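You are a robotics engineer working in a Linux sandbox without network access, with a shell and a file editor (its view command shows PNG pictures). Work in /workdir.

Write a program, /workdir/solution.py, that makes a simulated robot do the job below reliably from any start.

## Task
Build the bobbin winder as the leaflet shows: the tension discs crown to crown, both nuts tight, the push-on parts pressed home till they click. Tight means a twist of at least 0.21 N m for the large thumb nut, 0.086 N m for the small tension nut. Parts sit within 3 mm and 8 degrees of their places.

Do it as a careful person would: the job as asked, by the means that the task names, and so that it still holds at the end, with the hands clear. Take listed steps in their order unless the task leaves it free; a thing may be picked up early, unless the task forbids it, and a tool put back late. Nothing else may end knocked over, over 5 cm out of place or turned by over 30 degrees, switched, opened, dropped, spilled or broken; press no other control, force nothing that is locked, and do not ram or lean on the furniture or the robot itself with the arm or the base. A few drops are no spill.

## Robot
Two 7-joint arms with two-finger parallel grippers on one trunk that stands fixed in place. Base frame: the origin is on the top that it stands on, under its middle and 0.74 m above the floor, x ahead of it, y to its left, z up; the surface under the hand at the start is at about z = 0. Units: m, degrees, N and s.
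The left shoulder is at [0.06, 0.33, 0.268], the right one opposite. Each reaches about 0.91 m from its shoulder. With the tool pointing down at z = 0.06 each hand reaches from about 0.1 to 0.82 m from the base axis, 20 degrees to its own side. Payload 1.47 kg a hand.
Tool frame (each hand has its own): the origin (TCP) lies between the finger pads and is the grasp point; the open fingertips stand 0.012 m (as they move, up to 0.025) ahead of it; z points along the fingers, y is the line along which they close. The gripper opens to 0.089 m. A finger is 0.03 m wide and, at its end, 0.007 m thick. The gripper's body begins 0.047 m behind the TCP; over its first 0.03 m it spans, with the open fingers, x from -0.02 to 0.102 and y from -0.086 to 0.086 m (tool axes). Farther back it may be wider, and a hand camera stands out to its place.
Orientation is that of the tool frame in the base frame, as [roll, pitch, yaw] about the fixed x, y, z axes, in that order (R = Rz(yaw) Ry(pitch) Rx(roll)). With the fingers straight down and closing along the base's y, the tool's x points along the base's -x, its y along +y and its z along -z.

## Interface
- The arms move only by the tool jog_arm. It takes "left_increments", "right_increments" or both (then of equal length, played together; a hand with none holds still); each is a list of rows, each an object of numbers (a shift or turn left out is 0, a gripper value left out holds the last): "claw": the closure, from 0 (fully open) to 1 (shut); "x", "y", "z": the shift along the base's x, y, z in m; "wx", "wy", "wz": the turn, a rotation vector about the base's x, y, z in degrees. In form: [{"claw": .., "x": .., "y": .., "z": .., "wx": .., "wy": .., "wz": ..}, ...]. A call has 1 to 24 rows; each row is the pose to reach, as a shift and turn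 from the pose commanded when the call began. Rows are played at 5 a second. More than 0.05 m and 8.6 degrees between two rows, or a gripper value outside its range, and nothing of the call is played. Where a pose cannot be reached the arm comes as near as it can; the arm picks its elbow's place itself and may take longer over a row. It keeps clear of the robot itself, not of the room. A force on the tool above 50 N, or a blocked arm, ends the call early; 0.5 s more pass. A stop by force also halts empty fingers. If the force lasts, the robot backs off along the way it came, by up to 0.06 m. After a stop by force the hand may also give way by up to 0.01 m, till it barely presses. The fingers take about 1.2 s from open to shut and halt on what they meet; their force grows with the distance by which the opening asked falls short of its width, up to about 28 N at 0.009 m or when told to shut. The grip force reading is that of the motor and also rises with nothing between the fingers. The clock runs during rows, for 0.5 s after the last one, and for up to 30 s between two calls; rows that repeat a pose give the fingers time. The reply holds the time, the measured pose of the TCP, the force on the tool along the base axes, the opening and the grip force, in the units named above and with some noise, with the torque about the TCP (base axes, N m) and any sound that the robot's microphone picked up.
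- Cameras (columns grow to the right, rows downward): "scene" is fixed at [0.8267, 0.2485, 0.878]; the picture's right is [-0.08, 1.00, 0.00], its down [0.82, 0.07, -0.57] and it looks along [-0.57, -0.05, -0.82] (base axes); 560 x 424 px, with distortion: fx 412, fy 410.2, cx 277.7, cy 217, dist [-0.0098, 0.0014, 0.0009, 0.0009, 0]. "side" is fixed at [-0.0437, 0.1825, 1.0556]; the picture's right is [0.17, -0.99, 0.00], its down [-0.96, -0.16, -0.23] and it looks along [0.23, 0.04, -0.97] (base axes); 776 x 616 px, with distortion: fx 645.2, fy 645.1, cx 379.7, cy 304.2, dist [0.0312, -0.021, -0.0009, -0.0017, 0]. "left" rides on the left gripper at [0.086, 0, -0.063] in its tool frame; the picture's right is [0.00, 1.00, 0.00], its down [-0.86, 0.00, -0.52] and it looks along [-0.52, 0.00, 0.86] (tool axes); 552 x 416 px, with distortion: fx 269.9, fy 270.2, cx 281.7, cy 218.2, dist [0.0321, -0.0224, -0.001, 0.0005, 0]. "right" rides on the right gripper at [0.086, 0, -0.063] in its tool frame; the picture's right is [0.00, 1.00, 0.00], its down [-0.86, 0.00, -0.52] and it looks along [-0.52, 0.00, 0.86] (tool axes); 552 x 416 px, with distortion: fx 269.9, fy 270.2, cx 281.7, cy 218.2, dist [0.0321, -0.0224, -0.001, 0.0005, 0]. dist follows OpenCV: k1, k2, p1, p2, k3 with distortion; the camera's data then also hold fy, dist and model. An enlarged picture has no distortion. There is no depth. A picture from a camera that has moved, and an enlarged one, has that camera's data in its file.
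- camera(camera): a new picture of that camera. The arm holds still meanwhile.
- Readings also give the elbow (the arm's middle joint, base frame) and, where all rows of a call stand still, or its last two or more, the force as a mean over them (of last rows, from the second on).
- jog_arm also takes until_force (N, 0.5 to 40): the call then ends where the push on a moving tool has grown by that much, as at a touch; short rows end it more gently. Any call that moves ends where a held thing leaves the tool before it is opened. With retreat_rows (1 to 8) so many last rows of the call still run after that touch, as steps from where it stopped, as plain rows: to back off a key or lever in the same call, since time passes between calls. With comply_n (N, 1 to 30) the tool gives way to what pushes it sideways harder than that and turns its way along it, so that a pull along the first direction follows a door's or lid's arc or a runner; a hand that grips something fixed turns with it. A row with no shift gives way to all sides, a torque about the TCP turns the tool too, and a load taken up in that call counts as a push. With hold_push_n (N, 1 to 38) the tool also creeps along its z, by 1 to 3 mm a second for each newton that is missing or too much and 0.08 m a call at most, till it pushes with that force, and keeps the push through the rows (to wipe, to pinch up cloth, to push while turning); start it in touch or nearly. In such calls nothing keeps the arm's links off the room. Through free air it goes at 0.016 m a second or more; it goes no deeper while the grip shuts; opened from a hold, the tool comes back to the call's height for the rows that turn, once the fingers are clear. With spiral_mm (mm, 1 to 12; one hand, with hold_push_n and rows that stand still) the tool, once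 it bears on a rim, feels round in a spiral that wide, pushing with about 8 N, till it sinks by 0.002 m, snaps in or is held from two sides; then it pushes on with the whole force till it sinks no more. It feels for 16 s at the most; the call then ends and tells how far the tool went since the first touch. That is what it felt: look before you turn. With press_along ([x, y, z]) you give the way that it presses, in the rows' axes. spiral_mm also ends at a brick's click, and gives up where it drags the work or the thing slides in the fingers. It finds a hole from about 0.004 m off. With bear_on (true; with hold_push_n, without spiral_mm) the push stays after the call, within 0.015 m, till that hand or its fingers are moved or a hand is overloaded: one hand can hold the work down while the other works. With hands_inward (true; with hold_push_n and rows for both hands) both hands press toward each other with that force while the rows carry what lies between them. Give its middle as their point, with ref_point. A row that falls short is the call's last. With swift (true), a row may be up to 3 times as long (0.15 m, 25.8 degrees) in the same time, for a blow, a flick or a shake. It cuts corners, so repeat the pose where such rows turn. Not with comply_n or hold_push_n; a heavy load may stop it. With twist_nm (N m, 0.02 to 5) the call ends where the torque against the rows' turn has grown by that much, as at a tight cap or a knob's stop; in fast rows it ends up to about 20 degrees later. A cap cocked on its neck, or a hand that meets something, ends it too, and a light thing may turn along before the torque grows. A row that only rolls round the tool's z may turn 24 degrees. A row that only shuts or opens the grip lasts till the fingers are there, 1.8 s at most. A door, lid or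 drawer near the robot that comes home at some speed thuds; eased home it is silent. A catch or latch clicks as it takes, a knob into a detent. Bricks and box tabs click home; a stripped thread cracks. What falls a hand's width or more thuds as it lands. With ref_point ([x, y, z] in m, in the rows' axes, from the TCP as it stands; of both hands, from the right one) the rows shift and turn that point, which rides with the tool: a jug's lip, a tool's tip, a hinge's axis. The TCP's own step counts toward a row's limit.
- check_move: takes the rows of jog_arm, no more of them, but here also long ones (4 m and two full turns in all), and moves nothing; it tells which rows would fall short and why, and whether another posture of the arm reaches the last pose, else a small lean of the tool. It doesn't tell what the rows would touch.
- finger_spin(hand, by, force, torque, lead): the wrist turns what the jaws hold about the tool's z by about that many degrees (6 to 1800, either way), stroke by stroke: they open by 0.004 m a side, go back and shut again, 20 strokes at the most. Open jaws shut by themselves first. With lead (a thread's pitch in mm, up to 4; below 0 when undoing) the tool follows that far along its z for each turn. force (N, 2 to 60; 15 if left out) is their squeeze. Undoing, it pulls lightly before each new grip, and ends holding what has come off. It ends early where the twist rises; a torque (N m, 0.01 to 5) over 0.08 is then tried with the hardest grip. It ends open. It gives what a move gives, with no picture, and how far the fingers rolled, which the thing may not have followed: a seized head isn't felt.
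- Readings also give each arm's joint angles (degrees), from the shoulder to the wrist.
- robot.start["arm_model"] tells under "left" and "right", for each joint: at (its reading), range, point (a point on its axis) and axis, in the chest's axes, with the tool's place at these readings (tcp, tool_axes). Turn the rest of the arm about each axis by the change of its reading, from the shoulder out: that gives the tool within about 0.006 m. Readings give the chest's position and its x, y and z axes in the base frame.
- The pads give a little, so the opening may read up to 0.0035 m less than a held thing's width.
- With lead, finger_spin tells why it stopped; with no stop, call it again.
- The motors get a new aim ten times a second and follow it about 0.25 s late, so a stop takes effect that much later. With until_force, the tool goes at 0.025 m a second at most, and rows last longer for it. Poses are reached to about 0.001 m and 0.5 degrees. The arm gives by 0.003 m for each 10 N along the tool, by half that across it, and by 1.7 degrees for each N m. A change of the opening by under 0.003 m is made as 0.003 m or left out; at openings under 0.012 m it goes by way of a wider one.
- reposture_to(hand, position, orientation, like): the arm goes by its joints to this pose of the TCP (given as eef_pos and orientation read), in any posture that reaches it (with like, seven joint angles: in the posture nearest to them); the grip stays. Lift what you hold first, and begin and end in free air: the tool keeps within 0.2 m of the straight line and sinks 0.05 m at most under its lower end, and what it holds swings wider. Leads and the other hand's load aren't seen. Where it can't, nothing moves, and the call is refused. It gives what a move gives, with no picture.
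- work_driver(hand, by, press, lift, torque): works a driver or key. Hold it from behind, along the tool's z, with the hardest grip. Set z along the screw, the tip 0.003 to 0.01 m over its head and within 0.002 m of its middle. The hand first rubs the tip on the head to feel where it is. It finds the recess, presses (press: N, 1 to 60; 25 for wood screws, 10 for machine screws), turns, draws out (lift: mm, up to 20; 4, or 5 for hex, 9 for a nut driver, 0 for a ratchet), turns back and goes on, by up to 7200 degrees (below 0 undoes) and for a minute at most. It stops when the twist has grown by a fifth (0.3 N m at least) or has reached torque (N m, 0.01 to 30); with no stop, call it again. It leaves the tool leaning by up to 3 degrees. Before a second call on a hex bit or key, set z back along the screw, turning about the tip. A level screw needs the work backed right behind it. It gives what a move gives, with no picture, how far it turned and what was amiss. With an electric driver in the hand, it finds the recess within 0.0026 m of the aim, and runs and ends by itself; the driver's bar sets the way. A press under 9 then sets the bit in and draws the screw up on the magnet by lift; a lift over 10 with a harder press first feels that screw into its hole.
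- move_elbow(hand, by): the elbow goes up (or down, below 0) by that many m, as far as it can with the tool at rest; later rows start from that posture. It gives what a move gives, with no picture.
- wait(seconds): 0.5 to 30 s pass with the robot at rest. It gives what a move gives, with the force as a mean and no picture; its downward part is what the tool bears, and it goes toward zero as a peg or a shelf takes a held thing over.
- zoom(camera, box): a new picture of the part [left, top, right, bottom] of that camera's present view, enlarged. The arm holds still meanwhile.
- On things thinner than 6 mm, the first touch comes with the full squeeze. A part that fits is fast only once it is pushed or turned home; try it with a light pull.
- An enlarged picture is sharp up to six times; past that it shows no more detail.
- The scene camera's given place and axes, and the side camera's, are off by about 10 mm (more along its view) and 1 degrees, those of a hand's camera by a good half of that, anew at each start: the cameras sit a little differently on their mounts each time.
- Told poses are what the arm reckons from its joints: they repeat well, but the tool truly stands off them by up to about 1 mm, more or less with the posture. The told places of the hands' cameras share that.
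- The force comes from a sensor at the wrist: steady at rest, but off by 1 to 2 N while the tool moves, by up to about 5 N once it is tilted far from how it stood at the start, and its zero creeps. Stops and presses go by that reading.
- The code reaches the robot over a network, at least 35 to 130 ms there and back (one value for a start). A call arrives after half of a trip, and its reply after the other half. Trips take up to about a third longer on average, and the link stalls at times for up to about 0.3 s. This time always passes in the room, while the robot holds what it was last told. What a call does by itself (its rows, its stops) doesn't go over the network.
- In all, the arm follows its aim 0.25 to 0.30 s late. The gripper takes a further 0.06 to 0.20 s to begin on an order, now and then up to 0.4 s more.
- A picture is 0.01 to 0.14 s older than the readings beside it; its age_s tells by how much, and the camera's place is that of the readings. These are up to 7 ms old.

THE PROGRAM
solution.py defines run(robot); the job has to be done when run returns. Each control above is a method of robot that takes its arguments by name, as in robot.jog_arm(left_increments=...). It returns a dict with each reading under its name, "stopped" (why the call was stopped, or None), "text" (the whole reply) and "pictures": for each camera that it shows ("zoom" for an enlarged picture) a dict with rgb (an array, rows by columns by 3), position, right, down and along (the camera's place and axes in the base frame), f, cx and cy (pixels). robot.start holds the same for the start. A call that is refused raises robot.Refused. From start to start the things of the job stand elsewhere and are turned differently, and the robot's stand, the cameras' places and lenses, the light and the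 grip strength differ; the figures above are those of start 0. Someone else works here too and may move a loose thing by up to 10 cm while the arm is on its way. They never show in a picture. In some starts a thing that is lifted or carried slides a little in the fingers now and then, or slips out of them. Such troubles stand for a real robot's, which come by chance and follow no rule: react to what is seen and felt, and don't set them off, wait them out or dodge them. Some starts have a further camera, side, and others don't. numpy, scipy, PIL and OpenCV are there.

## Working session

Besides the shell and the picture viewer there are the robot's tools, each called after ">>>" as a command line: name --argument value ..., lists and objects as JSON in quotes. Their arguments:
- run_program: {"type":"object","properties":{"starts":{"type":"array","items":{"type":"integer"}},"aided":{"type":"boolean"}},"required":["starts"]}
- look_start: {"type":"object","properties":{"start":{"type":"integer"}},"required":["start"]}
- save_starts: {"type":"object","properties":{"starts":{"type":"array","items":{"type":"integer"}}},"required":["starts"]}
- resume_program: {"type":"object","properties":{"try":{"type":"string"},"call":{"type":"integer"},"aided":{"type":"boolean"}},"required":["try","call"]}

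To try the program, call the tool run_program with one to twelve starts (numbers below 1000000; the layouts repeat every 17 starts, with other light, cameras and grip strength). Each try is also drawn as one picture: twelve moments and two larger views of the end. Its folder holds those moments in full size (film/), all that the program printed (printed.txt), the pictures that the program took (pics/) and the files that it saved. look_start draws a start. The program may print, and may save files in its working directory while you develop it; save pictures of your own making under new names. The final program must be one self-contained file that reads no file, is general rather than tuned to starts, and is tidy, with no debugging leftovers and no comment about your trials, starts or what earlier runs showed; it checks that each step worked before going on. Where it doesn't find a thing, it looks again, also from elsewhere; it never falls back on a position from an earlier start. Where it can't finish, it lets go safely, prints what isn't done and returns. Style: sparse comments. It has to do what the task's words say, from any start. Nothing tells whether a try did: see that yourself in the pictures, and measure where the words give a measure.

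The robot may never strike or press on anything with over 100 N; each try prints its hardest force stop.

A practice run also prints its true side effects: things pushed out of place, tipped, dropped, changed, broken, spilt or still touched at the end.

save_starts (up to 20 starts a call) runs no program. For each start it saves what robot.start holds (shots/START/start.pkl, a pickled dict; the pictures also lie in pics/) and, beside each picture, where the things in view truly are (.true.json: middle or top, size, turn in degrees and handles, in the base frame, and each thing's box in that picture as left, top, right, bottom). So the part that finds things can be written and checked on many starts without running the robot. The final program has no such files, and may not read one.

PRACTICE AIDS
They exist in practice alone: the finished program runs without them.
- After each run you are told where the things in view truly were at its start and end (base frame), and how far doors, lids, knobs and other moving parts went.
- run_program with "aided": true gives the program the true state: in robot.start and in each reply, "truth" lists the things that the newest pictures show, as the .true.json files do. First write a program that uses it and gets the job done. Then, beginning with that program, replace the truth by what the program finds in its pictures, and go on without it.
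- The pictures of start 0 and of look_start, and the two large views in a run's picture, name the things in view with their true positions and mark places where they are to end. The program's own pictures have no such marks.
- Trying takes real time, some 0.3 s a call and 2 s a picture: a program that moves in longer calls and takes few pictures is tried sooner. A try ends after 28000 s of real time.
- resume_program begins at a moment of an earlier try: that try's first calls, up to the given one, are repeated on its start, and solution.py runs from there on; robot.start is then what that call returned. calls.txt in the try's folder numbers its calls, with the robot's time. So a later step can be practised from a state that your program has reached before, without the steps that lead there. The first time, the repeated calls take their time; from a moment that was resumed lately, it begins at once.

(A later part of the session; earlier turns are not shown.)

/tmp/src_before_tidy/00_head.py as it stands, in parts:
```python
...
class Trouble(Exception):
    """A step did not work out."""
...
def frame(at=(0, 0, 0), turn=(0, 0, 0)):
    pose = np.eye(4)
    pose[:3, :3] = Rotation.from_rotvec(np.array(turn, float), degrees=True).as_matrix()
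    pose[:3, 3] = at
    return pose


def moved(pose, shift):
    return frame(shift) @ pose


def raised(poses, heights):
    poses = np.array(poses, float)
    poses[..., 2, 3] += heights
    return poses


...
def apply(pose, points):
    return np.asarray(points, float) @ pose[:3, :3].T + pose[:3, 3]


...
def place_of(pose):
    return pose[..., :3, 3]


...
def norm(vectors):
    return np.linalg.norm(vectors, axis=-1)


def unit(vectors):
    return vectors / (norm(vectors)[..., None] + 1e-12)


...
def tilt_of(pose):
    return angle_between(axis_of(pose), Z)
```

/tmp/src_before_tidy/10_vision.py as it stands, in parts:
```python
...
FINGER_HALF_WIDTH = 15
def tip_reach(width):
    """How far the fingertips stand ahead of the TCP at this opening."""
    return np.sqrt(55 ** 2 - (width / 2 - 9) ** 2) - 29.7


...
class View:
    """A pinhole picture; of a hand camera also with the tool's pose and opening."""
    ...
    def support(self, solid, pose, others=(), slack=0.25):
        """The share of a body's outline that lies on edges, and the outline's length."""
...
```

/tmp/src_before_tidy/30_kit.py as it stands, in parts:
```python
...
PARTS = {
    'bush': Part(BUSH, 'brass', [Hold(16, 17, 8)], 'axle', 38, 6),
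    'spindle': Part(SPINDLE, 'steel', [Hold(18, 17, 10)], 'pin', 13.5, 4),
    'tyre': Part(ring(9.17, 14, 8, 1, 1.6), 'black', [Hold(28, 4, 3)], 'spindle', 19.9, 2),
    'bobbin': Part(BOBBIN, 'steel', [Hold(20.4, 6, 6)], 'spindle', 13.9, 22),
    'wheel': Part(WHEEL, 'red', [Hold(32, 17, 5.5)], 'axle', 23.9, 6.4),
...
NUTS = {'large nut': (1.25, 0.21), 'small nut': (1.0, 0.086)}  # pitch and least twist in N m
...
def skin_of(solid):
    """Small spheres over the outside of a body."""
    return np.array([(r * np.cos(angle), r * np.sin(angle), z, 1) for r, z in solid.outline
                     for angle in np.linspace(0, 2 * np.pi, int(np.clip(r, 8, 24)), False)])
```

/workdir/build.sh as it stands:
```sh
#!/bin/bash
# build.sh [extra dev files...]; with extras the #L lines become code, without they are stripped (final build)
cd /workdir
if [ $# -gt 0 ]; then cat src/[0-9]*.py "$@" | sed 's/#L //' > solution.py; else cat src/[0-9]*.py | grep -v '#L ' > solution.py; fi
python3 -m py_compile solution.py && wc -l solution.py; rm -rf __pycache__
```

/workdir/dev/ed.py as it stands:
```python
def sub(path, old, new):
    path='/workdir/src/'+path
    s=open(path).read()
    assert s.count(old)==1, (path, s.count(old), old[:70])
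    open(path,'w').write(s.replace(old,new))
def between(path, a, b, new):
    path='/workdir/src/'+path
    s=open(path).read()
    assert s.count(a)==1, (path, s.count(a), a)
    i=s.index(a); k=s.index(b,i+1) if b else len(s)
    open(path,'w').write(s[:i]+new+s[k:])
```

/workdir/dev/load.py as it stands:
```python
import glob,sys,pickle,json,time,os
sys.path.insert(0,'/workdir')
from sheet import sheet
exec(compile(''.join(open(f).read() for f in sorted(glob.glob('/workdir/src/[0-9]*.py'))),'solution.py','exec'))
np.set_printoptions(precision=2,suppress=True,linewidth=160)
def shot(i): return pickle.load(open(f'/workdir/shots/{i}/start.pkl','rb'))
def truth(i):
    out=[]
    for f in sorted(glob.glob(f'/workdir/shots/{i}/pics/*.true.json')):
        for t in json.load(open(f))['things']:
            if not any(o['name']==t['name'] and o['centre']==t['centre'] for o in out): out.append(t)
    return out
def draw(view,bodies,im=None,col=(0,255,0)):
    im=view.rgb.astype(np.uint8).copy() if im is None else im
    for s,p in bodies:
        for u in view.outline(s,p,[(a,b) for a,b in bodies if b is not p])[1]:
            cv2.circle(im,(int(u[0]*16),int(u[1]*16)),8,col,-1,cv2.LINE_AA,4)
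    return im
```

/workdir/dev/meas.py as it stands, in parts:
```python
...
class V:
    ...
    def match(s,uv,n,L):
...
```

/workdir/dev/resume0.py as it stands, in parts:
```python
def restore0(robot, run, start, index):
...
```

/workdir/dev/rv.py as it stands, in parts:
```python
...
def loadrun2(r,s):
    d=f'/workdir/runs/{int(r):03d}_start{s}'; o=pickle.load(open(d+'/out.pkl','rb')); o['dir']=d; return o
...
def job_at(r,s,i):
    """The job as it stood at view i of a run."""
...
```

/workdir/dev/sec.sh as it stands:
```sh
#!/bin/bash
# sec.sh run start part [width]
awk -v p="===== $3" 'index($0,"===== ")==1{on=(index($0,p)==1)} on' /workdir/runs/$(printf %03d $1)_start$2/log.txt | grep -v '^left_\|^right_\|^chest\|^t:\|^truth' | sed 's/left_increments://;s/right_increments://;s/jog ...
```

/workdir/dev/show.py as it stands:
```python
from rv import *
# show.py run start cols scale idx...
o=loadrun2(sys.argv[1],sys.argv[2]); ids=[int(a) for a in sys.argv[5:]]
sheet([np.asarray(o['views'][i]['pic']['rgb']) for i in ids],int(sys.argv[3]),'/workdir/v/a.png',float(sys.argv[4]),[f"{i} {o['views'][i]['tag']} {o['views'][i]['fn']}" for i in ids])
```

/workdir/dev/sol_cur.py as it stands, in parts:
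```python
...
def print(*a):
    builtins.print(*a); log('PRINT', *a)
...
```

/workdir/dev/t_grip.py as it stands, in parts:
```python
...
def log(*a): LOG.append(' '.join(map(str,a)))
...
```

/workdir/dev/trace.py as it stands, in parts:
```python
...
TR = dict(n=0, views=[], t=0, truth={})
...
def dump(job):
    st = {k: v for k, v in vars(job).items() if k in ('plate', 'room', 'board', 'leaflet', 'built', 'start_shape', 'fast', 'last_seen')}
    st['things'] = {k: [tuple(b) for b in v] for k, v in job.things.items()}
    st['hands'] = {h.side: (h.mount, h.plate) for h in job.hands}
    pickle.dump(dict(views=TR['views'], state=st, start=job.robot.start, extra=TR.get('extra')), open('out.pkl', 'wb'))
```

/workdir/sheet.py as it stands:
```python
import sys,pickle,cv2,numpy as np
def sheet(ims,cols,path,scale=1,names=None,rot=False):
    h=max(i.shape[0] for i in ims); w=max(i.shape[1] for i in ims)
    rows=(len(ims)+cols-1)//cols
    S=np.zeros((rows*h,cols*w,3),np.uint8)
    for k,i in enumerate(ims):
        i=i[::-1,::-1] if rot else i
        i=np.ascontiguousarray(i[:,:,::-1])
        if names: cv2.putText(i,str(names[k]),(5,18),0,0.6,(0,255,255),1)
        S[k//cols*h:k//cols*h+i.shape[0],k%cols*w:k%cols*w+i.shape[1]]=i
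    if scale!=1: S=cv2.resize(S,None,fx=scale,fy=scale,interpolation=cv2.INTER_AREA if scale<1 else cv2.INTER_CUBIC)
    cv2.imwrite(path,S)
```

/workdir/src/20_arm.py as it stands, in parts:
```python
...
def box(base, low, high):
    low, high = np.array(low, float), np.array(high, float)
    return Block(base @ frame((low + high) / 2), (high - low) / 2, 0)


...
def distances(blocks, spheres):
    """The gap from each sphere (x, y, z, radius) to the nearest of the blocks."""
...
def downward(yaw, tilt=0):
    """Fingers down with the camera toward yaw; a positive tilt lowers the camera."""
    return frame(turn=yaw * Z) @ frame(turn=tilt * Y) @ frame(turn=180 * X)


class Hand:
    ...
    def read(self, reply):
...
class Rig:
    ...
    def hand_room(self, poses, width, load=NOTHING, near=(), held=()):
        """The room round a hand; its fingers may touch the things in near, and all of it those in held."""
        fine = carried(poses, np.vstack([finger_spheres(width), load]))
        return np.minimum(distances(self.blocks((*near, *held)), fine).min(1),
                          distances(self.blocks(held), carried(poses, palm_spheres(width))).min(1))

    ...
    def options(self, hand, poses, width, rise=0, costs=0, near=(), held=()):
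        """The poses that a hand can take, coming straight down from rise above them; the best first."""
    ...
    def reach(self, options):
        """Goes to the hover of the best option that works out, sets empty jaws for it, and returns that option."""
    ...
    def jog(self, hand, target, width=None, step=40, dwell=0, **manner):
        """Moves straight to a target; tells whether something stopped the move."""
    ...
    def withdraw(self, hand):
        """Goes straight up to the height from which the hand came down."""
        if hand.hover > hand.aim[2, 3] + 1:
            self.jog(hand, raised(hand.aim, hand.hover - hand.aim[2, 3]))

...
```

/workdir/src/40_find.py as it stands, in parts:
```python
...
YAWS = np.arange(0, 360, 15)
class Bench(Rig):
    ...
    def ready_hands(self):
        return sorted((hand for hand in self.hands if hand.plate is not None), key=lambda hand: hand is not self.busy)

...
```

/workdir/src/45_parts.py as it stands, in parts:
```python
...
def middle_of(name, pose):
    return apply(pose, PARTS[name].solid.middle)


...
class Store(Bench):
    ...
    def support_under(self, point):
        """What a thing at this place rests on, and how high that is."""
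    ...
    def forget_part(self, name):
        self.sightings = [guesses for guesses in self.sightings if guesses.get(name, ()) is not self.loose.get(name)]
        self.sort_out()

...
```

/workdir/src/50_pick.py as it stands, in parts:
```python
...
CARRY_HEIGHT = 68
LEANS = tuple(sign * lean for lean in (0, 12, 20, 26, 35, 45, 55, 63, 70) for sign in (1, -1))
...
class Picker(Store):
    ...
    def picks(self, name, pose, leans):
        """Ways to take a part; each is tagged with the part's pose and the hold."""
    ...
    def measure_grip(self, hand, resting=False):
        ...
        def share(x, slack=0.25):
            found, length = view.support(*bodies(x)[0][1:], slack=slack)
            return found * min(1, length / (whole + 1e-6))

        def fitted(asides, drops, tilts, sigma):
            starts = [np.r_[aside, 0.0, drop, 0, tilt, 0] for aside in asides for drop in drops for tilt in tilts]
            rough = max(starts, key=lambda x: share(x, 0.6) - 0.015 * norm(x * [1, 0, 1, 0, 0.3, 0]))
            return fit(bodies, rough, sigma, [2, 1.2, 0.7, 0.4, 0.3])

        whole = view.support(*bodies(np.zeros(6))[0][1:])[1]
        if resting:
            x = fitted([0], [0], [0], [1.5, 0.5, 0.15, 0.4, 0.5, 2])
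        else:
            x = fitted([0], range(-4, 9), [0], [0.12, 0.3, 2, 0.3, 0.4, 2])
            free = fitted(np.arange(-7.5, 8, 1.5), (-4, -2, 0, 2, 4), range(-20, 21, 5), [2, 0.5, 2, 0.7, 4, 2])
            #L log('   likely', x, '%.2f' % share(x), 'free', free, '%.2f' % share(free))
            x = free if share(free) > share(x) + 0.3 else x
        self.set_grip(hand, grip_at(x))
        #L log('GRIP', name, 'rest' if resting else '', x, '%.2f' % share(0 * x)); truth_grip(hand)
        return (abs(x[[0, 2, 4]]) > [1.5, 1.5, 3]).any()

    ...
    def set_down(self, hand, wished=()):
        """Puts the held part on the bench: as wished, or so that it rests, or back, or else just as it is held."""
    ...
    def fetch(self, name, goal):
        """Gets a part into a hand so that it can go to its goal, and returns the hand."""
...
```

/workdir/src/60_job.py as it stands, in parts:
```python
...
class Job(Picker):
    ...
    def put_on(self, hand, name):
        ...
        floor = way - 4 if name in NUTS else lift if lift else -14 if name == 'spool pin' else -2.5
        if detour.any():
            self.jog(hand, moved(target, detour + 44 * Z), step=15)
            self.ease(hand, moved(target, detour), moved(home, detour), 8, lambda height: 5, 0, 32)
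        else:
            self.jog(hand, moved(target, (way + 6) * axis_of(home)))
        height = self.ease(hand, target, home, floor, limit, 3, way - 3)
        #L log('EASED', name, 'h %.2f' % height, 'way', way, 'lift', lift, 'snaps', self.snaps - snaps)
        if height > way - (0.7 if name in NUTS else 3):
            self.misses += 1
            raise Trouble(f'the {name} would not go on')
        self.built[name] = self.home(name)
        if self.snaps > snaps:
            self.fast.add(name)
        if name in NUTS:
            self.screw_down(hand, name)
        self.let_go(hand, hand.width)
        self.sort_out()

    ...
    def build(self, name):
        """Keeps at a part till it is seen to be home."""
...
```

```bash
cd /workdir/dev; python3 show.py 35 54 3 0.8 151 152 153 154 156 158; cd ..; dev/sec.sh 35 54 "spool pin" 180 | grep -v "jog\|reposture\|wait" | grep -v "ease h" | sed -n 1,70p
```

```text
===== spool pin 1160.5 166.660932992
 view 150 right at [390. 10. 35.] 116.60000000000001
 seen [390. 10. 35.] [('spool pin', 125, np.float64(0.79), 0, [390.3, 9.1, 35.1])]
PICK spool pin right cost 4.0 lean 12 off [-0.04 -0.5 -0. ] [-0. -0. -0.] grip [ 0.15 0. 52.04]
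 view 151 right at [390. 9. 35.] 108.0
GRIP spool pin rest [-0.31 -0.63 0. 0.11 -0.01 -0.61] 0.53
 view 152 right at [328. 94. 99.] 108.0
 likely [-0. -0.14 -1.17 0.04 0. -0.34] 0.46 free [-1.2 -0.45 -0.16 0.46 -0.93 -0.78] 0.50
GRIP spool pin [-0. -0.14 -1.17 0.04 0. -0.34] 0.46
 view 153 right at [327. 95. 12.] 34
HOME spool pin [ 0.44 -0.18] 0.96 26
EASED spool pin h 11.52 way 8 lift 0.0 snaps 0
PRINT MISHAP 1197.3 the spool pin would not go on
 view 154 right at [327. 95. 99.] 108.0
 likely [-0. 0.02 -0.89 0. -0.02 -0.05] 0.48 free [-0.83 0.06 -0.05 -0.04 -1.39 0.07] 0.52
GRIP spool pin [-0. 0.02 -0.89 0. -0.02 -0.05] 0.48
 view 155 right at [327. 95. 12.] 34
HOME spool pin [ 0.38 -0.24] 0.86 26
EASED spool pin h 11.53 way 8 lift 0.0 snaps 0
PRINT MISHAP 1209.8 the spool pin would not go on
 view 156 right at [327. 95. 99.] 108.0
 likely [-0. 0.02 -0.64 0.02 -0.01 -0.17] 0.48 free [ 1.45 -0.56 -0.34 0.28 -5.55 -0.38] 0.57
GRIP spool pin [-0. 0.02 -0.64 0.02 -0.01 -0.17] 0.48
 view 157 right at [327. 95. 12.] 34
HOME spool pin [ 0.16 -0.18] 0.96 26
EASED spool pin h 9.82 way 8 lift 0.0 snaps 1
PRINT MISHAP 1222.8 the spool pin would not go on
 view 158 right at [327. 95. 99.] 108.0
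 likely [-0. 0.03 -0.02 -0.03 -0.01 0.24] 0.56 free [-0.29 0.06 0.38 -0.13 -1.4 0.22] 0.58
GRIP spool pin [-0. 0.03 -0.02 -0.03 -0.01 0.24] 0.56
 view 159 right at [327. 95. 12.] 34
HOME spool pin [ 0.31 -0.17] 1.00 26
EASED spool pin h 9.20 way 8 lift 0.0 snaps 1
PRINT MISHAP 1235.1 the spool pin would not go on
 view 160 right at [327. 95. 99.] 108.0
 likely [-0. 0.01 0.09 0.02 -0.01 -0.18] 0.52 free [-0.46 0.05 0.73 -0.06 -1.86 0.1 ] 0.57
GRIP spool pin [-0. 0.01 0.09 0.02 -0.01 -0.18] 0.52
 view 161 right at [327. 95. 12.] 34
HOME spool pin [ 0.29 -0.38] 0.89 26
EASED spool pin h 9.43 way 8 lift 0.0 snaps 1
PRINT MISHAP 1248.3 the spool pin would not go on
 view 162 right at [327. 95. 99.] 108.0
 likely [-0. 0.02 -0.29 -0.01 -0.01 0.11] 0.50 free [-0.53 0.07 0.37 -0.13 -1.9 0.21] 0.56
GRIP spool pin [-0. 0.02 -0.29 -0.01 -0.01 0.11] 0.50
 view 163 right at [327. 95. 12.] 34
HOME spool pin [ 0.2 -0.32] 0.93 26
EASED spool pin h 8.73 way 8 lift 0.0 snaps 1
PRINT MISHAP 1262.3 the spool pin would not go on
 view 164 right at [327. 95. 99.] 108.0
 likely [-0. 0.02 0.51 -0.04 -0.01 0.43] 0.50 free [-0.28 0.06 0.85 -0.17 -0.61 0.29] 0.51
GRIP spool pin [-0. 0.02 0.51 -0.04 -0.01 0.43] 0.50
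 view 165 right at [327. 95. 12.] 34
HOME spool pin [ 0.09 -0.37] 0.93 26
EASED spool pin h 8.71 way 8 lift 0.0 snaps 1
PRINT MISHAP 1275.2 the spool pin would not go on
 view 166 right at [327. 94. 99.] 108.0
 likely [-0. -0.01 -0.51 0.04 -0.01 -0.35] 0.48 free [-0.61 0.04 0.26 -0.02 -2.17 0.04] 0.55
GRIP spool pin [-0. -0.01 -0.51 0.04 -0.01 -0.35] 0.48
 view 167 right at [327. 95. 12.] 34
HOME spool pin [ 0.41 -0.45] 0.93 26
EASED spool pin h 8.80 way 8 lift 0.0 snaps 1
PRINT MISHAP 1289.6 the spool pin would not go on
 view 168 right at [328. 94. 100.] 108.0
 likely [-0. -0.04 -0.25 0.03 -0.03 -0.28] 0.48 free [-0.37 -0.02 0.42 -0.03 -2.02 0.04] 0.53
GRIP spool pin [-0. -0.04 -0.25 0.03 -0.03 -0.28] 0.48
 view 169 right at [327. 95. 12.] 34
HOME spool pin [ 0.43 -0.09] 0.95 26
EASED spool pin h 9.53 way 8 lift 0.0 snaps 1
PRINT MISHAP 1302.0 the spool pin would not go on
 view 170 right at [327. 95. 99.] 108.0
```

View /workdir/v/a.png

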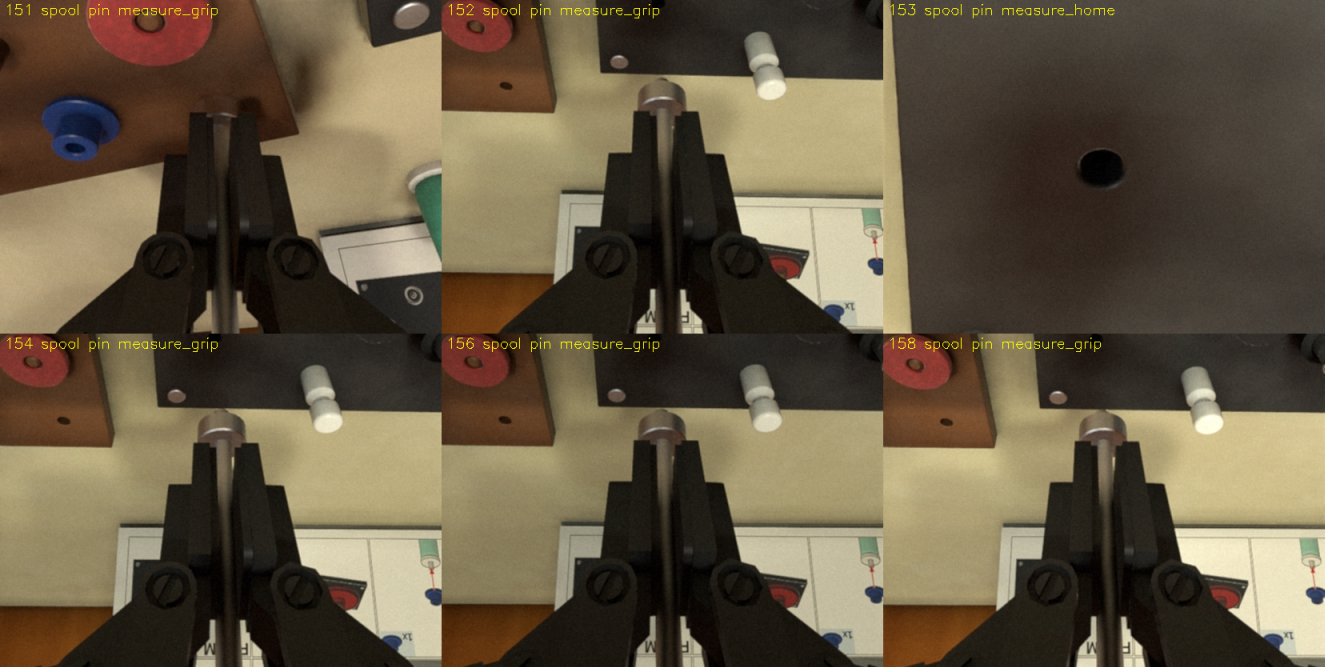

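```bash
cd /workdir; python3 - <<'EOF'
import glob,re
for d in sorted(glob.glob('runs/02[4-9]_*')+glob.glob('runs/03*')):
    try: L=open(d+'/log.txt').read().splitlines()
    except: continue
    for i,l in enumerate(L):
        m=re.match(r'GRIP ([a-z ]+?) +\[(.*)\] (\S+)',l)
        if m and 'rest' not in m[1]:
            x=list(map(float,m[2].split()))
            if abs(x[2])>1.5 or abs(x[0])>1.5 or abs(x[4])>3: print(d[5:],m[1],x,m[3],'|',L[i-1][:110].split(']')[1][:6])
        if 'slipped' in l and l.startswith('PRINT M'): print(d[5:],l)
EOF
cat dev/rv.py; cat dev/t_grip.py | head -40
```

```text
024_start22 PRINT MISHAP 189.4 the spindle slipped out of the fingers
024_start22 knob [-0.04, 0.0, 3.84, 0.0, 0.08, 0.14] 0.36 |  0.36 
024_start22 PRINT MISHAP 1025.2 the spring slipped out of the fingers
024_start27 PRINT MISHAP 193.3 the spindle slipped out of the fingers
024_start30 PRINT MISHAP 789.1 the knob slipped out of the fingers
029_start23 PRINT MISHAP 140.6 the bush slipped out of the fingers
029_start23 PRINT MISHAP 211.8 the bush slipped out of the fingers
029_start23 PRINT MISHAP 256.7 the bush slipped out of the fingers
029_start38 PRINT MISHAP 566.7 the wheel slipped out of the fingers
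031_start28 PRINT MISHAP 147.5 the bush slipped out of the fingers
034_start34 spring [0.03, 0.05, 2.35, 0.03, 0.1, 2.04] 0.78 |  0.78 
035_start53 PRINT MISHAP 214.1 the tyre slipped out of the fingers
035_start54 spool pin [-0.0, 0.04, 2.62, -0.07, 0.01, 0.64] 0.54 |  0.54 
035_start56 bush [-0.03, -0.01, 1.77, 0.04, 0.06, -0.0] 0.65 |  0.65 
from load import *
import glob
class Dummy:
    class Refused(Exception): pass
def loadrun(r):
    d=sorted(glob.glob(f'/workdir/runs/{int(r):03d}_*'))[0]
    o=pickle.load(open(d+'/out.pkl','rb')); o['dir']=d
    return o
def mkview(o,i,final=True):
    e=o['views'][i]
    return View(e['pic'],o['state']['hands'][e['side']][0] if final else e['mount'],e['tool'],e['width'])
def mkjob(o,cls=None):
    r=Dummy(); r.start=o['start']; j=(cls or Bench)(r)
    for k,v in o['state'].items():
        if k=='things': j.things={n:[Block(*b) for b in bl] for n,bl in v.items()}
        elif k=='hands':
            for h in j.hands: h.mount,h.plate=v[h.side]
        else: setattr(j,k,v)
    return j
def loadrun2(r,s):
    d=f'/workdir/runs/{int(r):03d}_start{s}'; o=pickle.load(open(d+'/out.pkl','rb')); o['dir']=d; return o
SURVEY={s:(9 if s in (0,2,4,8) else 7 if s==3 else 10) for s in range(17)}
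NAMES={'axle bush':'bush','drive wheel':'wheel','flat washer':'washer','bobbin spindle':'spindle','steel bobbin':'bobbin','tension disc':'disc','tension spring':'spring','felt pad':'felt','mint thread spool':'spool','large thumb nut':'large nut','crank knob':'knob','rubber tyre':'tyre','small tension nut':'small nut','guide post':'guide post','spool pin':'spool pin','spool stopper':'stopper'}
def tname(t):
    n=NAMES.get(t['name'],t['name'])
    return n if n!='disc' else 'lower disc' if t['tilt']<90 else 'upper disc'
def truths(o,upto=None):
    T={}
    for e in o['views'][:upto]:
        for t in e['truth']: T[tname(t)]=t
    return T
import re
def job_at(r,s,i):
    """The job as it stood at view i of a run."""
    o=loadrun2(r,s); j=mkjob(o,Job); e=o['views'][i]
    j.built=dict(e['built']); j.sightings=[{n:Guess(50,1,p)} for n,p in e['loose'].items()]
    for line in open(o['dir']+'/log.txt'):
        if line.startswith(f'  view {i} '): break
        m=re.search(r'reposture_to hand:(\w+) like:(\[.*?\])',line)
        if m: j.hands[m[1]=='right'].joints=np.radians(eval(m[2]))
    for k,h in enumerate(j.hands):
        if 'joints' in e: h.joints=e['joints'][k]
        h.pose=h.aim=h.tools(h.joints[None])[0]
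    h=j.busy=j.hands[e['side']=='right']; h.width=e['width']
    if e['held']: h.held,h.held_width=e['held'],e['width']; j.set_grip(h,e['grip'])
    j.sort_out()
    return o,j,h
from rv import *
src=''.join(open(f).read() for f in sorted(glob.glob('/workdir/src/[0-9]*.py'))).replace('#L ','')
LOG=[]
def log(*a): LOG.append(' '.join(map(str,a)))
def truth_grip(h): pass
exec(compile(src,'s','exec'))
import itertools
for r,s in eval(sys.argv[1]):
    o=loadrun2(r,s); j=mkjob(o,Job); prev=None
    for i,e in enumerate(o['views']):
        if e['fn']!='measure_grip': continue
        v=mkview(o,i); h=j.hands[e['side']=='right']; j.zoom=lambda *a:v
        rest=o['views'][i-1]['fn']=='inspect'
        h.held=e['held']; h.pose=v.tool
        if rest: h.grip=e['grip']
        LOG.clear(); j.measure_grip(h,rest); P=v.tool@h.grip; m=apply(P,PARTS[h.held].solid.height/2*Z)
        T=[t for t in e['truth'] if norm(1000*np.array(t['centre'])-m)<12]
        tr=' '.join(f"err {1000*np.array(t['centre'])-m} tilt {t['tilt']} est {tilt_of(P):.1f}" for t in T[:1])
        print(r,s,i,' '.join(LOG[::-1]),tr)
```

```bash
cd /workdir/dev; cat load.py; cat > t_drop.py <<'EOF'
from rv import *
import sys
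def profile(r,s,only=None):
    o=loadrun2(r,s)
    for i,e in enumerate(o['views']):
        if e['fn']!='measure_grip' or o['views'][i-1]['fn'] in ('inspect',) or (only and e['held'] not in only): continue
        v=View(e['pic'],e['mount'],e['tool'],e['width']); name=e['held']; solid=PARTS[name].solid
        down=unit(-v.tool[2,:3]*[1,0,1]); out=[]
        whole=v.support(solid,v.tool@e['grip'])[1]
        for d in np.arange(-4,17):
            f,l=v.support(solid,v.tool@moved(e['grip'],d*down),slack=0.6); out.append(f*min(1,l/whole))
        print(r,s,i,name,round(whole),' '.join('%2d'%(100*x) for x in out))
        if only: break
if __name__=='__main__':
    for r,s in [(35,54),(35,47),(35,48),(35,49),(35,50),(35,56),(35,57),(35,58),(35,59),(35,60),(34,34),(34,45),(29,28)]: profile(r,s,['spool pin'])
    profile(35,54)
EOF
OMP_NUM_THREADS=1 python3 t_drop.py
```

```text
import glob,sys,pickle,json,time,os
sys.path.insert(0,'/workdir')
from sheet import sheet
exec(compile(''.join(open(f).read() for f in sorted(glob.glob('/workdir/src/[0-9]*.py'))),'solution.py','exec'))
np.set_printoptions(precision=2,suppress=True,linewidth=160)
def shot(i): return pickle.load(open(f'/workdir/shots/{i}/start.pkl','rb'))
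def truth(i):
    out=[]
    for f in sorted(glob.glob(f'/workdir/shots/{i}/pics/*.true.json')):
        for t in json.load(open(f))['things']:
            if not any(o['name']==t['name'] and o['centre']==t['centre'] for o in out): out.append(t)
    return out
def draw(view,bodies,im=None,col=(0,255,0)):
    im=view.rgb.astype(np.uint8).copy() if im is None else im
    for s,p in bodies:
        for u in view.outline(s,p,[(a,b) for a,b in bodies if b is not p])[1]:
            cv2.circle(im,(int(u[0]*16),int(u[1]*16)),8,col,-1,cv2.LINE_AA,4)
    return im
35 54 152 spool pin 175 49 50 54 57 47 45 45 46 47 55 64 55 53 48 49 46 43 42 40 40 35
35 47 281 spool pin 168 48 57 57 61 81 64 56 58 54 51 53 53 48 51 46 45 44 40 43 44 45
35 48 128 spool pin 204 52 54 61 64 72 66 62 57 54 56 53 52 51 52 47 47 47 42 41 40 37
35 49 119 spool pin 175 33 34 38 45 59 53 45 43 40 40 38 39 40 40 39 37 37 32 34 36 34
35 50 129 spool pin 229 57 59 63 67 76 69 68 67 66 63 64 61 59 57 52 52 48 45 47 46 44
35 56 155 spool pin 185 55 60 61 63 67 84 78 65 62 60 62 59 56 54 54 50 46 44 42 42 43
35 57 149 spool pin 184 39 37 42 46 59 45 48 51 45 44 48 48 44 46 44 39 38 36 33 35 35
35 58 143 spool pin 162 53 55 58 61 81 65 60 59 58 56 55 58 55 60 57 52 52 50 45 46 49
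35 59 137 spool pin 175 53 60 61 66 83 74 61 60 64 61 58 60 57 53 53 52 50 48 49 49 47
35 60 142 spool pin 171 45 43 48 51 64 53 51 48 50 46 47 51 46 47 44 41 43 42 41 41 42
34 34 225 spool pin 182 28 31 33 35 53 42 35 36 32 31 31 32 30 33 32 28 29 29 27 29 28
34 45 167 spool pin 176 31 32 37 41 58 45 44 42 37 38 38 38 35 37 35 32 30 29 29 29 30
29 28 175 spool pin 176 49 50 56 57 76 68 55 60 60 58 55 57 56 53 55 52 49 45 43 43 41
35 54 63 bush 152 39 41 49 50 90 58 66 54 56 47 47 45 44 44 39 42 41 39 33 38 27
35 54 68 spindle 235 48 56 59 55 84 64 60 56 52 46 50 45 41 42 36 37 39 37 31 34 28
35 54 73 tyre 239 29 30 31 44 91 41 49 43 43 36 31 23 28 22 26 32 27 22 18 17 16
35 54 78 bobbin 161 18 20 40 52 82 50 34 28 18 21 24 33 39 41 42 43 40 27 19 17 16
35 54 84 wheel 1046 32 38 43 61 87 57 46 39 29 27 27 30 27 27 24 23 20 22 22 20 17
35 54 91 washer 169 17 42 55 65 85 64 36 31 22 21 23 29 35 35 36 33 25 20 15 20 20
35 54 96 large nut 185 33 36 54 61 77 51 34 27 27 23 23 25 28 38 36 28 22 21 23 25 25
35 54 102 knob 123 59 65 78 81 82 80 78 71 67 64 63 63 62 62 60 58 59 56 56 55 56
35 54 113 lower disc 119 26 16 40 54 84 53 43 34 29 26 30 31 23 17 18 26 24 21 21 20 20
35 54 118 upper disc 119 20 23 52 62 99 54 36 22 22 16 16 15 13 17 17 19 17 18 22 18 15
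35 54 123 spring 117 60 69 71 75 92 75 76 75 72 63 67 65 68 55 66 60 59 62 60 51 36
35 54 128 small nut 145 34 43 47 62 91 58 40 34 32 37 42 43 38 32 29 33 36 33 23 21 24
35 54 146 guide post 166 58 53 56 54 94 69 60 46 56 51 53 46 38 33 34 36 33 31 29 33 39
35 54 152 spool pin 175 49 50 54 57 47 45 45 46 47 55 64 55 53 48 49 46 43 42 40 40 35
35 54 154 spool pin 171 44 50 53 62 62 55 53 52 49 50 56 56 64 57 51 44 46 43 44 42 42
35 54 156 spool pin 167 47 48 51 58 60 58 49 50 50 45 52 58 60 55 49 44 45 44 45 45 43
35 54 158 spool pin 161 50 47 52 57 63 59 53 53 50 48 46 52 63 59 51 46 45 43 43 45 44
35 54 160 spool pin 162 50 42 55 56 63 61 53 50 52 51 51 54 66 65 54 50 47 46 47 46 45
35 54 162 spool pin 162 50 44 48 56 58 57 49 52 48 50 53 52 63 55 50 47 47 45 46 49 42
35 54 164 spool pin 161 47 45 50 53 60 58 58 46 50 48 47 49 56 62 58 53 45 46 44 42 43
35 54 166 spool pin 162 49 56 52 64 66 61 54 58 53 51 56 63 69 58 56 48 49 50 47 48 46
35 54 168 spool pin 161 53 47 52 60 60 57 53 51 51 49 52 57 67 62 52 47 46 45 44 47 44
35 54 170 spool pin 158 43 45 47 50 59 55 55 46 47 46 44 43 48 60 54 49 44 45 41 41 42
35 54 172 spool pin 164 46 49 51 60 58 54 52 48 50 50 56 64 60 54 47 48 47 45 48 45 43
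35 54 174 spool pin 158 54 52 53 50 51 57 63 61 62 50 50 49 46 47 52 64 54 46 41 42 41
35 54 175 spool pin 171 45 46 48 56 65 61 53 52 49 50 48 57 66 61 55 50 47 49 48 45 45
35 54 177 spool pin 173 44 40 46 49 61 58 51 47 47 50 46 52 63 62 54 47 46 42 42 42 41
35 54 179 spool pin 171 41 45 52 61 59 56 51 47 49 49 51 58 60 51 47 46 45 46 47 44 42
35 54 181 spool pin 168 46 48 52 60 64 62 49 54 53 48 53 57 64 56 53 48 46 48 47 46 45
35 54 183 spool pin 167 48 48 51 56 66 59 54 54 51 50 53 56 65 61 53 48 44 46 46 47 46
```

```bash
cd /workdir/dev; cat > /tmp/e.py <<'EOF'
from ed import *
f='50_pick.py'
sub(f,'''            rough = max(starts, key=lambda x: share(x, 0.6) - 0.015 * norm(x * [1, 0, 1, 0, 0.3, 0]))
''','''            rough = max(starts, key=lambda x: share(x, 0.6) - 0.015 * norm(x * [1, 0, 0.35, 0, 0.3, 0]))
''')
sub(f,"range(-4, 9)","range(-4, 13)")
f='60_job.py'
sub(f,'''        if height > way - (0.7 if name in NUTS else 3):
            self.misses += 1
''','''        if height > way - (0.7 if name in NUTS else 3) and self.snaps == snaps:
            self.misses += 1
            if self.misses % 3 == 0:
                self.withdraw(hand)
                self.set_down(hand)
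''')
EOF
PYTHONPATH=. python3 /tmp/e.py; cd ..; dev/sec.sh 35 53 "tyre" 200 | sed -n 50,90p; tail -3 runs/035_start53/calls.txt; cd dev; python3 - <<'EOF'
from rv import *
o=loadrun2(35,53); print(len(o['views']))
EOF
```

```text
 view 86 left at [301. 110. 8.] 300
 view 87 left at [136. 258. 8.] 80
 seen [136. 258. 8.] [('tyre', 152, np.float64(0.92), 0, [123.6, 258.8, 4.0])]
 view 88 left at [171. 83. 20.] 80
 seen [171. 83. 20.] []
 [235.1] reposture_to hand:left like:[52, -73, -28, 139, -29, 109, -42] -> [253.3 381.8 330.2] w88.8 F [0. 0.1 0.2] dq 2.0 | 
 [237.1] reposture_to hand:right like:[79, 25, 0, 110, 25, 37, 105] -> [133.9 247.9 94.4] w88.8 F [-0.1 -0.7 0.1] dq 1.0 | 
 [238.2] wait seconds:0.5 -> [134. 248. 94.8] w88.8 F [-0.2 -0.5 0. ] | 
 view 89 right at [124. 259. 4.] 200
 view 90 right at [124. 259. 4.] 52.800000000000004
 seen [124. 259. 4.] [('tyre', 148, np.float64(0.92), 0, [124.1, 258.9, 4.0])]
PRINT MISHAP 238.2 the tyre is out of reach
 [240.0] jog 2r:claw=0.00 -> [134. 248. 94.7] w88.8 F [-0.1 -0.4 0.3] | 
 [241.1] reposture_to hand:right like:[79, 25, 0, 110, 25, 37, 105] -> [134. 248. 94.7] w88.8 F [ 0. -0.6 0.2] dq 1.0 | 
 [242.2] wait seconds:0.5 -> [134. 248. 94.7] w88.8 F [-0.1 -0.5 0.1] | 
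 view 91 right at [124. 259. 4.] 200
 view 92 right at [124. 259. 4.] 52.800000000000004
 seen [124. 259. 4.] [('tyre', 149, np.float64(0.92), 0, [124.1, 258.9, 4.0])]
PRINT MISHAP 242.2 the tyre is out of reach
 [244.0] jog 2r:claw=0.00 -> [134. 248. 94.7] w88.8 F [-0.2 -0.5 0.2] | 
 [245.3] reposture_to hand:right like:[79, 25, 0, 110, 25, 37, 105] -> [135.1 248.4 94.8] w88.8 F [ 0.1 -0.7 0.3] dq 1.0 | 
 [246.3] wait seconds:0.5 -> [135.2 248.4 94.7] w88.8 F [-0.2 -0.5 0.3] | 
 view 93 right at [124. 259. 4.] 200
 view 94 right at [124. 259. 4.] 52.800000000000004
 seen [124. 259. 4.] [('tyre', 150, np.float64(0.93), 0, [124.3, 259.1, 4.0])]
PRINT MISHAP 246.3 the tyre is out of reach
 [248.2] jog 2r:claw=0.00 -> [135.2 248.4 94.7] w88.8 F [-0.1 -0.6 0.2] | 
 [249.3] reposture_to hand:right like:[79, 25, 0, 110, 25, 37, 105] -> [135.1 248.4 94.7] w88.8 F [ 0. -0.6 0.3] dq 1.0 | 
 [250.4] wait seconds:0.5 -> [135.2 248.4 94.7] w88.8 F [ 0. -0.5 0.1] | 
 view 95 right at [124. 259. 4.] 200
 view 96 right at [124. 259. 4.] 52.800000000000004
 seen [124. 259. 4.] [('tyre', 153, np.float64(0.94), 0, [124.3, 259.1, 4.0])]
PRINT MISHAP 250.4 the tyre is out of reach
 [252.2] jog 2r:claw=0.00 -> [135.2 248.4 94.7] w88.8 F [-0.1 -0.7 0.5] | 
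 [253.3] reposture_to hand:right like:[79, 25, 0, 110, 25, 37, 105] -> [135.2 248.4 94.7] w88.8 F [ 0. -0.4 0.2] dq 1.0 | 
 [254.4] wait seconds:0.5 -> [135.2 248.4 94.7] w88.8 F [-0.2 -0.5 0.2] | 
 view 97 right at [124. 259. 4.] 200
 view 98 right at [124. 259. 4.] 52.800000000000004
 seen [124. 259. 4.] [('tyre', 151, np.float64(0.93), 0, [124.4, 259.1, 4.0])]
PRINT MISHAP 254.4 the tyre is out of reach
 [256.2] jog 2r:claw=0.00 -> [135.2 248.4 94.7] w88.8 F [-0.1 -0.4 0.2] | 
309 301.7 s reposture_to
310 302.8 s wait
311 302.8 s zoom
120
```

View /workdir/runs/035_start53/film.png

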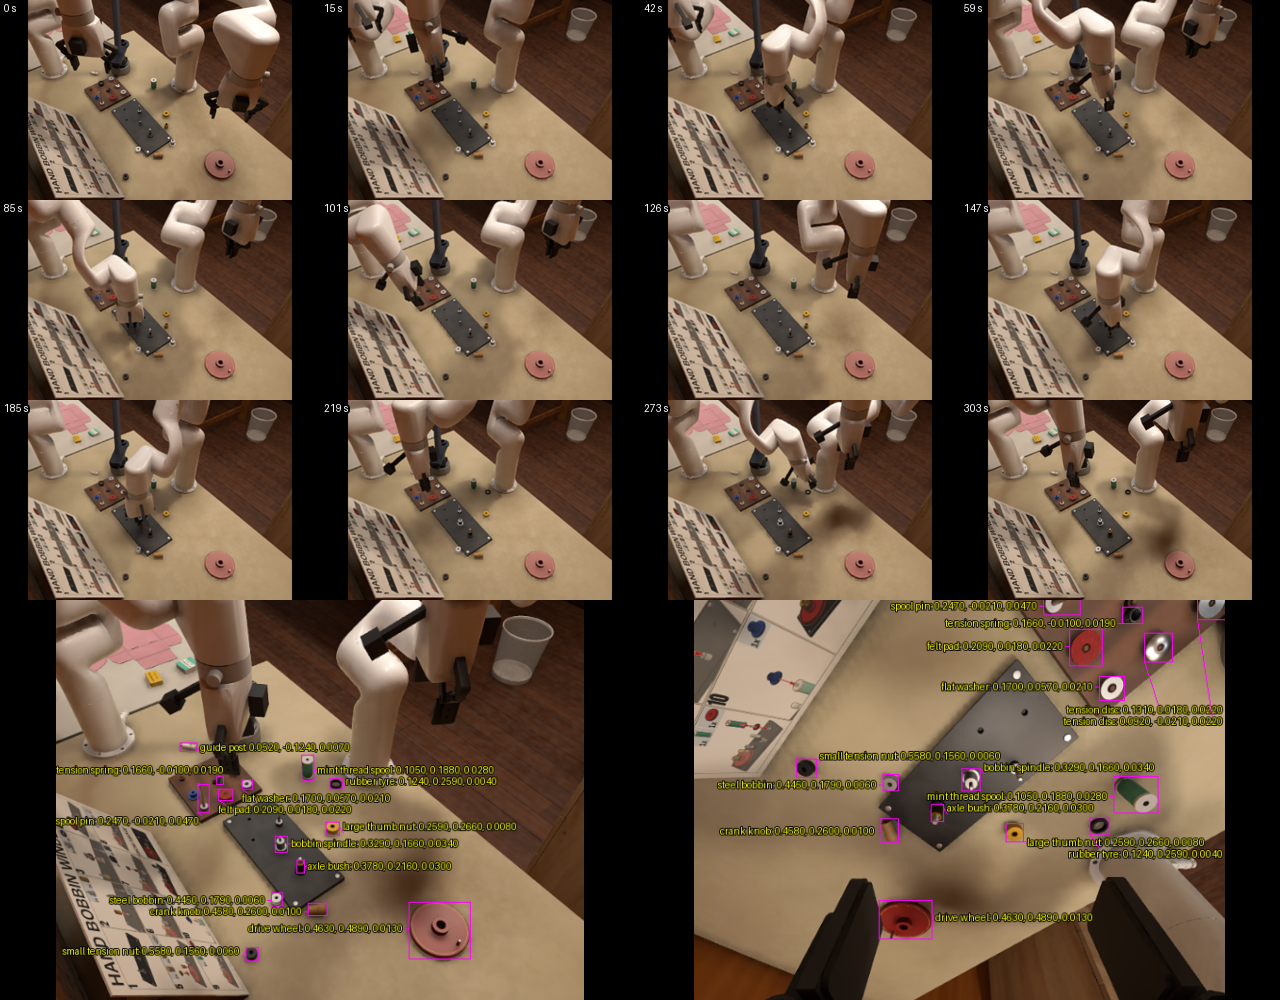

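```bash
cd /workdir/dev; cat > /tmp/e.py <<'EOF'
from ed import *
f='50_pick.py'
between(f,"    def nudge(self, name):","    def fetch(self",'''    def drags(self, name):
        """Ways to put the shut fingertips on a part's top; each is tagged with a drag toward freer ground."""
        skin = apply(self.loose[name].pose, skin_of(PARTS[name].solid)[:, :3])
        crest = skin[skin[:, 2] > skin[:, 2].max() - 1].mean(0)
        blocks = self.blocks(('bench', 'unseen', name, self.support_under(crest)[0]))
        corners = [(x, y, tip_reach(0)) for x in (-FINGER_HALF_WIDTH, FINGER_HALF_WIDTH) for y in (-7, 7)]
        manner, poses, ways, costs = dict(near=(name,), held=('unseen',)), [], [], []
        for yaw in YAWS:
            way = 40 * downward(yaw)[:3, 0]
            room = [distances(blocks, np.c_[skin + share * way, 0 * skin[:, 0]]).min() for share in (0.2, 0.5, 1)]
            for lean, turn in np.mgrid[0:51:25, 0:360:90].reshape(2, -1).T:
                pose = frame(turn=lean * np.cross(Z, unit(way))) @ downward(yaw + turn)
                tips = apply(pose, corners)
                back = 0.2 * (lean == 0 and turn % 180 == 0)
                pose = moved(pose, crest - back * way - tips[tips[:, 2] < tips[:, 2].min() + 1].mean(0))
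                if self.hand_room(np.linspace(pose, moved(pose, way), 5), 0, **manner).min() > 0.5:
                    poses, ways = poses + [pose], ways + [way]
                    costs.append(3 * np.exp(-np.array(room) / 8).sum() - 5 * back + lean / 20 + self.random.uniform())
        return [option._replace(tag=ways[option.tag]) for hand in self.ready_hands() for rise in (CARRY_HEIGHT, 15)
                for option in self.options(hand, poses, 0, rise, np.add(costs, 60 / rise), **manner)]

    def nudge(self, name):
        option = self.reach(self.drags(name))
        if option is None:
            raise Trouble(f'the {name} is out of reach')
        hand, way = option.hand, option.tag
        #L log('NUDGE', name, place_of(option.pose), way, 'lean %.0f cost %.1f' % (180 - tilt_of(option.pose), option.cost))
        self.last_seen[name] = middle_of(name, self.loose[name].pose) + 0.7 * way
        self.forget_part(name)
        self.jog(hand, raised(option.pose, 8))
        self.jog(hand, raised(option.pose, -3), step=1.5, until_force=2)
        self.jog(hand, moved(hand.aim, way), step=3, hold_push_n=4, press_along=[0, 0, -1])
        self.jog(hand, raised(hand.aim, 8), step=4)
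        self.withdraw(hand)

''')
EOF
PYTHONPATH=. python3 /tmp/e.py; cat > t_n.py <<'EOF'
from rv import *
o,j,h=job_at(35,53,90)
j.things['unseen']=[box(frame(), (-900, -900, 0), (900, 900, 56))]
print(len(j.picks('tyre',j.loose['tyre'].pose,LEANS)))
t=time.time(); d=sorted(j.drags('tyre'),key=lambda o:o.cost); print(len(d),time.time()-t)
for x in d[:8]: print(x.hand.side,round(x.cost,1),x.tag,180-tilt_of(x.pose),place_of(x.pose),place_of(x.hover)[2],np.degrees(x.joints).round())
EOF
OMP_NUM_THREADS=1 python3 t_n.py; cat x_nudge.py; cat resume0.py; grep -n "23[5-8]\.[0-9] s" ../runs/035_start53/calls.txt
```

```text
0
174 1.1208107471466064
left 9.7 [ 20.   -34.64   0.  ] 49.99999999999875 [130.76 246.37  29.15] 97.14880752875834 [ 56.  -9.   0. 158.  -3.  81. -92.]
left 10.0 [ 20.   -34.64   0.  ] 49.99999999999875 [130.76 246.37  29.15] 97.14880752875834 [ 95. -12. -40. 158.  -8.  82. -86.]
left 10.0 [ 20.   -34.64   0.  ] 49.99999999999875 [130.76 246.37  29.15] 97.14880752875834 [ 17. -12.  40. 158.   3.  81. -98.]
left 10.4 [ 20.   -34.64   0.  ] 49.99999999999872 [130.76 246.37  29.15] 97.14880752875835 [ 56.  -9.   0. 158.  -3.  81.  88.]
right 10.5 [ 20.   -34.64   0.  ] 49.99999999999875 [130.76 246.37  29.15] 97.14880752875834 [ 76.  21.   0. 122.  97.  32. 141.]
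left 10.7 [ 20.   -34.64   0.  ] 49.99999999999872 [130.76 246.37  29.15] 97.14880752875835 [ 17. -12.  40. 158.   3.  81.  82.]
right 10.7 [ 20.   -34.64   0.  ] 49.99999999999875 [130.76 246.37  29.15] 97.14880752875834 [ 41.  27.  40. 122.  88.  18. 139.]
left 10.7 [ 20.   -34.64   0.  ] 49.99999999999872 [130.76 246.37  29.15] 97.14880752875835 [ 95. -12. -40. 158.  -8.  82.  94.]


def run(robot):
    job, hand = restore0(robot, 31, 28, 56)
    t = time.process_time()
    log('picks', len(job.picks('bush', job.loose['bush'].pose, LEANS)), time.process_time() - t)
    job.build('bush')
    print('done', TR['t'], time.process_time()); dump(job)


def restore0(robot, run, start, index):
    o = pickle.load(open(f'/workdir/runs/{run:03d}_start{start}/out.pkl', 'rb'))
    now = dict(robot.start); robot.start.update({**o['start'], **{k: v for k, v in now.items() if k != 'pictures'}})
    job = Job(robot); e = o['views'][index]
    for k, v in o['state'].items():
        if k == 'things': job.things = {n: [Block(*b) for b in bl] for n, bl in v.items()}
        elif k == 'hands':
            for h in job.hands: h.mount, h.plate = v[h.side]
        else: setattr(job, k, v)
    job.built = dict(e['built']); job.sightings = [{n: Guess(60, 0.8, p)} for n, p in e['loose'].items()]
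    job.fast = {n for n in job.fast if n in job.built}
    hand = job.busy = job.hands[e['side'] == 'right']
    hand.hover = hand.pose[2, 3]
    if e['held']:
        hand.held, hand.held_width, hand.came_from = e['held'], hand.width, np.eye(4); job.set_grip(hand, e['grip'])
    job.sort_out(); TR['job'] = job
    return job, hand
232:232 235.1 s reposture_to
233:233 237.1 s reposture_to
234:234 238.2 s wait
235:235 238.2 s zoom
236:236 238.3 s zoom
```

```bash
cd /workdir; cat > dev/x_nudge.py <<'EOF'


def run(robot):
    job, hand = restore0(robot, 35, 53, 90)
    try:
        job.build('tyre')
    finally:
        print('done', TR['t'], time.process_time()); dump(job)
EOF
./build.sh dev/trace.py dev/resume0.py dev/x_nudge.py
```

```text
2295 solution.py
```

>>> resume_program --try "035_start53" --call 236

```text
start 53: the program ran to its end; ended at 446 s after 161 calls; force stops 0; side effects: none; picture: runs/036_start53/film.png
truly, at the start (base frame, m): axle bush middle [0.324, 0.274, 0.012], turned -140.0 degrees; drive wheel middle [0.463, 0.489, 0.013], turned 48.0 degrees; flat washer middle [0.17, 0.057, 0.021], turned -135.0 degrees; bobbin spindle middle [0.397, 0.308, 0.018], turned -60.0 degrees; steel bobbin middle [0.445, 0.179, 0.006], turned 146.0 degrees; tension disc middle [0.131, 0.018, 0.022], turned -135.0 degrees; tension disc middle [0.092, -0.021, 0.022], turned -135.0 degrees; tension spring middle [0.166, -0.01, 0.019], turned -153.0 degrees; felt pad middle [0.209, 0.018, 0.022], turned -135.0 degrees; mint thread spool middle [0.106, 0.188, 0.028], turned -52.0 degrees; large thumb nut middle [0.259, 0.266, 0.008], turned 44.0 degrees; crank knob middle [0.458, 0.26, 0.01], turned -78.0 degrees; rubber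 tyre middle [0.131, -0.06, 0.024], turned -135.0 degrees; small tension nut middle [0.558, 0.156, 0.006], turned -51.0 degrees; guide post middle [0.052, -0.124, 0.007], turned 85.0 degrees; spool pin middle [0.247, -0.021, 0.047], turned -135.0 degrees
truly, at the end (base frame, m): axle bush middle [0.378, 0.216, 0.03], turned -147.0 degrees; drive wheel middle [0.463, 0.489, 0.013], turned 48.0 degrees; flat washer middle [0.17, 0.057, 0.021], turned -135.0 degrees; bobbin spindle middle [0.329, 0.167, 0.034], turned -99.0 degrees; steel bobbin middle [0.445, 0.179, 0.006], turned 146.0 degrees; tension disc middle [0.131, 0.018, 0.022], turned -135.0 degrees; tension disc middle [0.092, -0.021, 0.022], turned -135.0 degrees; tension spring middle [0.166, -0.01, 0.019], turned -153.0 degrees; felt pad middle [0.209, 0.018, 0.022], turned -135.0 degrees; mint thread spool middle [0.105, 0.188, 0.028], turned -50.0 degrees; large thumb nut middle [0.259, 0.266, 0.008], turned 44.0 degrees; crank knob middle [0.458, 0.26, 0.01], turned -78.0 degrees; rubber tyre middle [0.329, 0.167, 0.022], turned -173.0 degrees; small tension nut middle [0.558, 0.156, 0.006], turned -51.0 degrees; guide post middle [0.052, -0.124, 0.007], turned 85.0 degrees; spool pin middle [0.247, -0.021, 0.047], turned -135.0 degrees
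MISHAP 323.0 the tyre is out of reach
done 446.2 24.429539954
```

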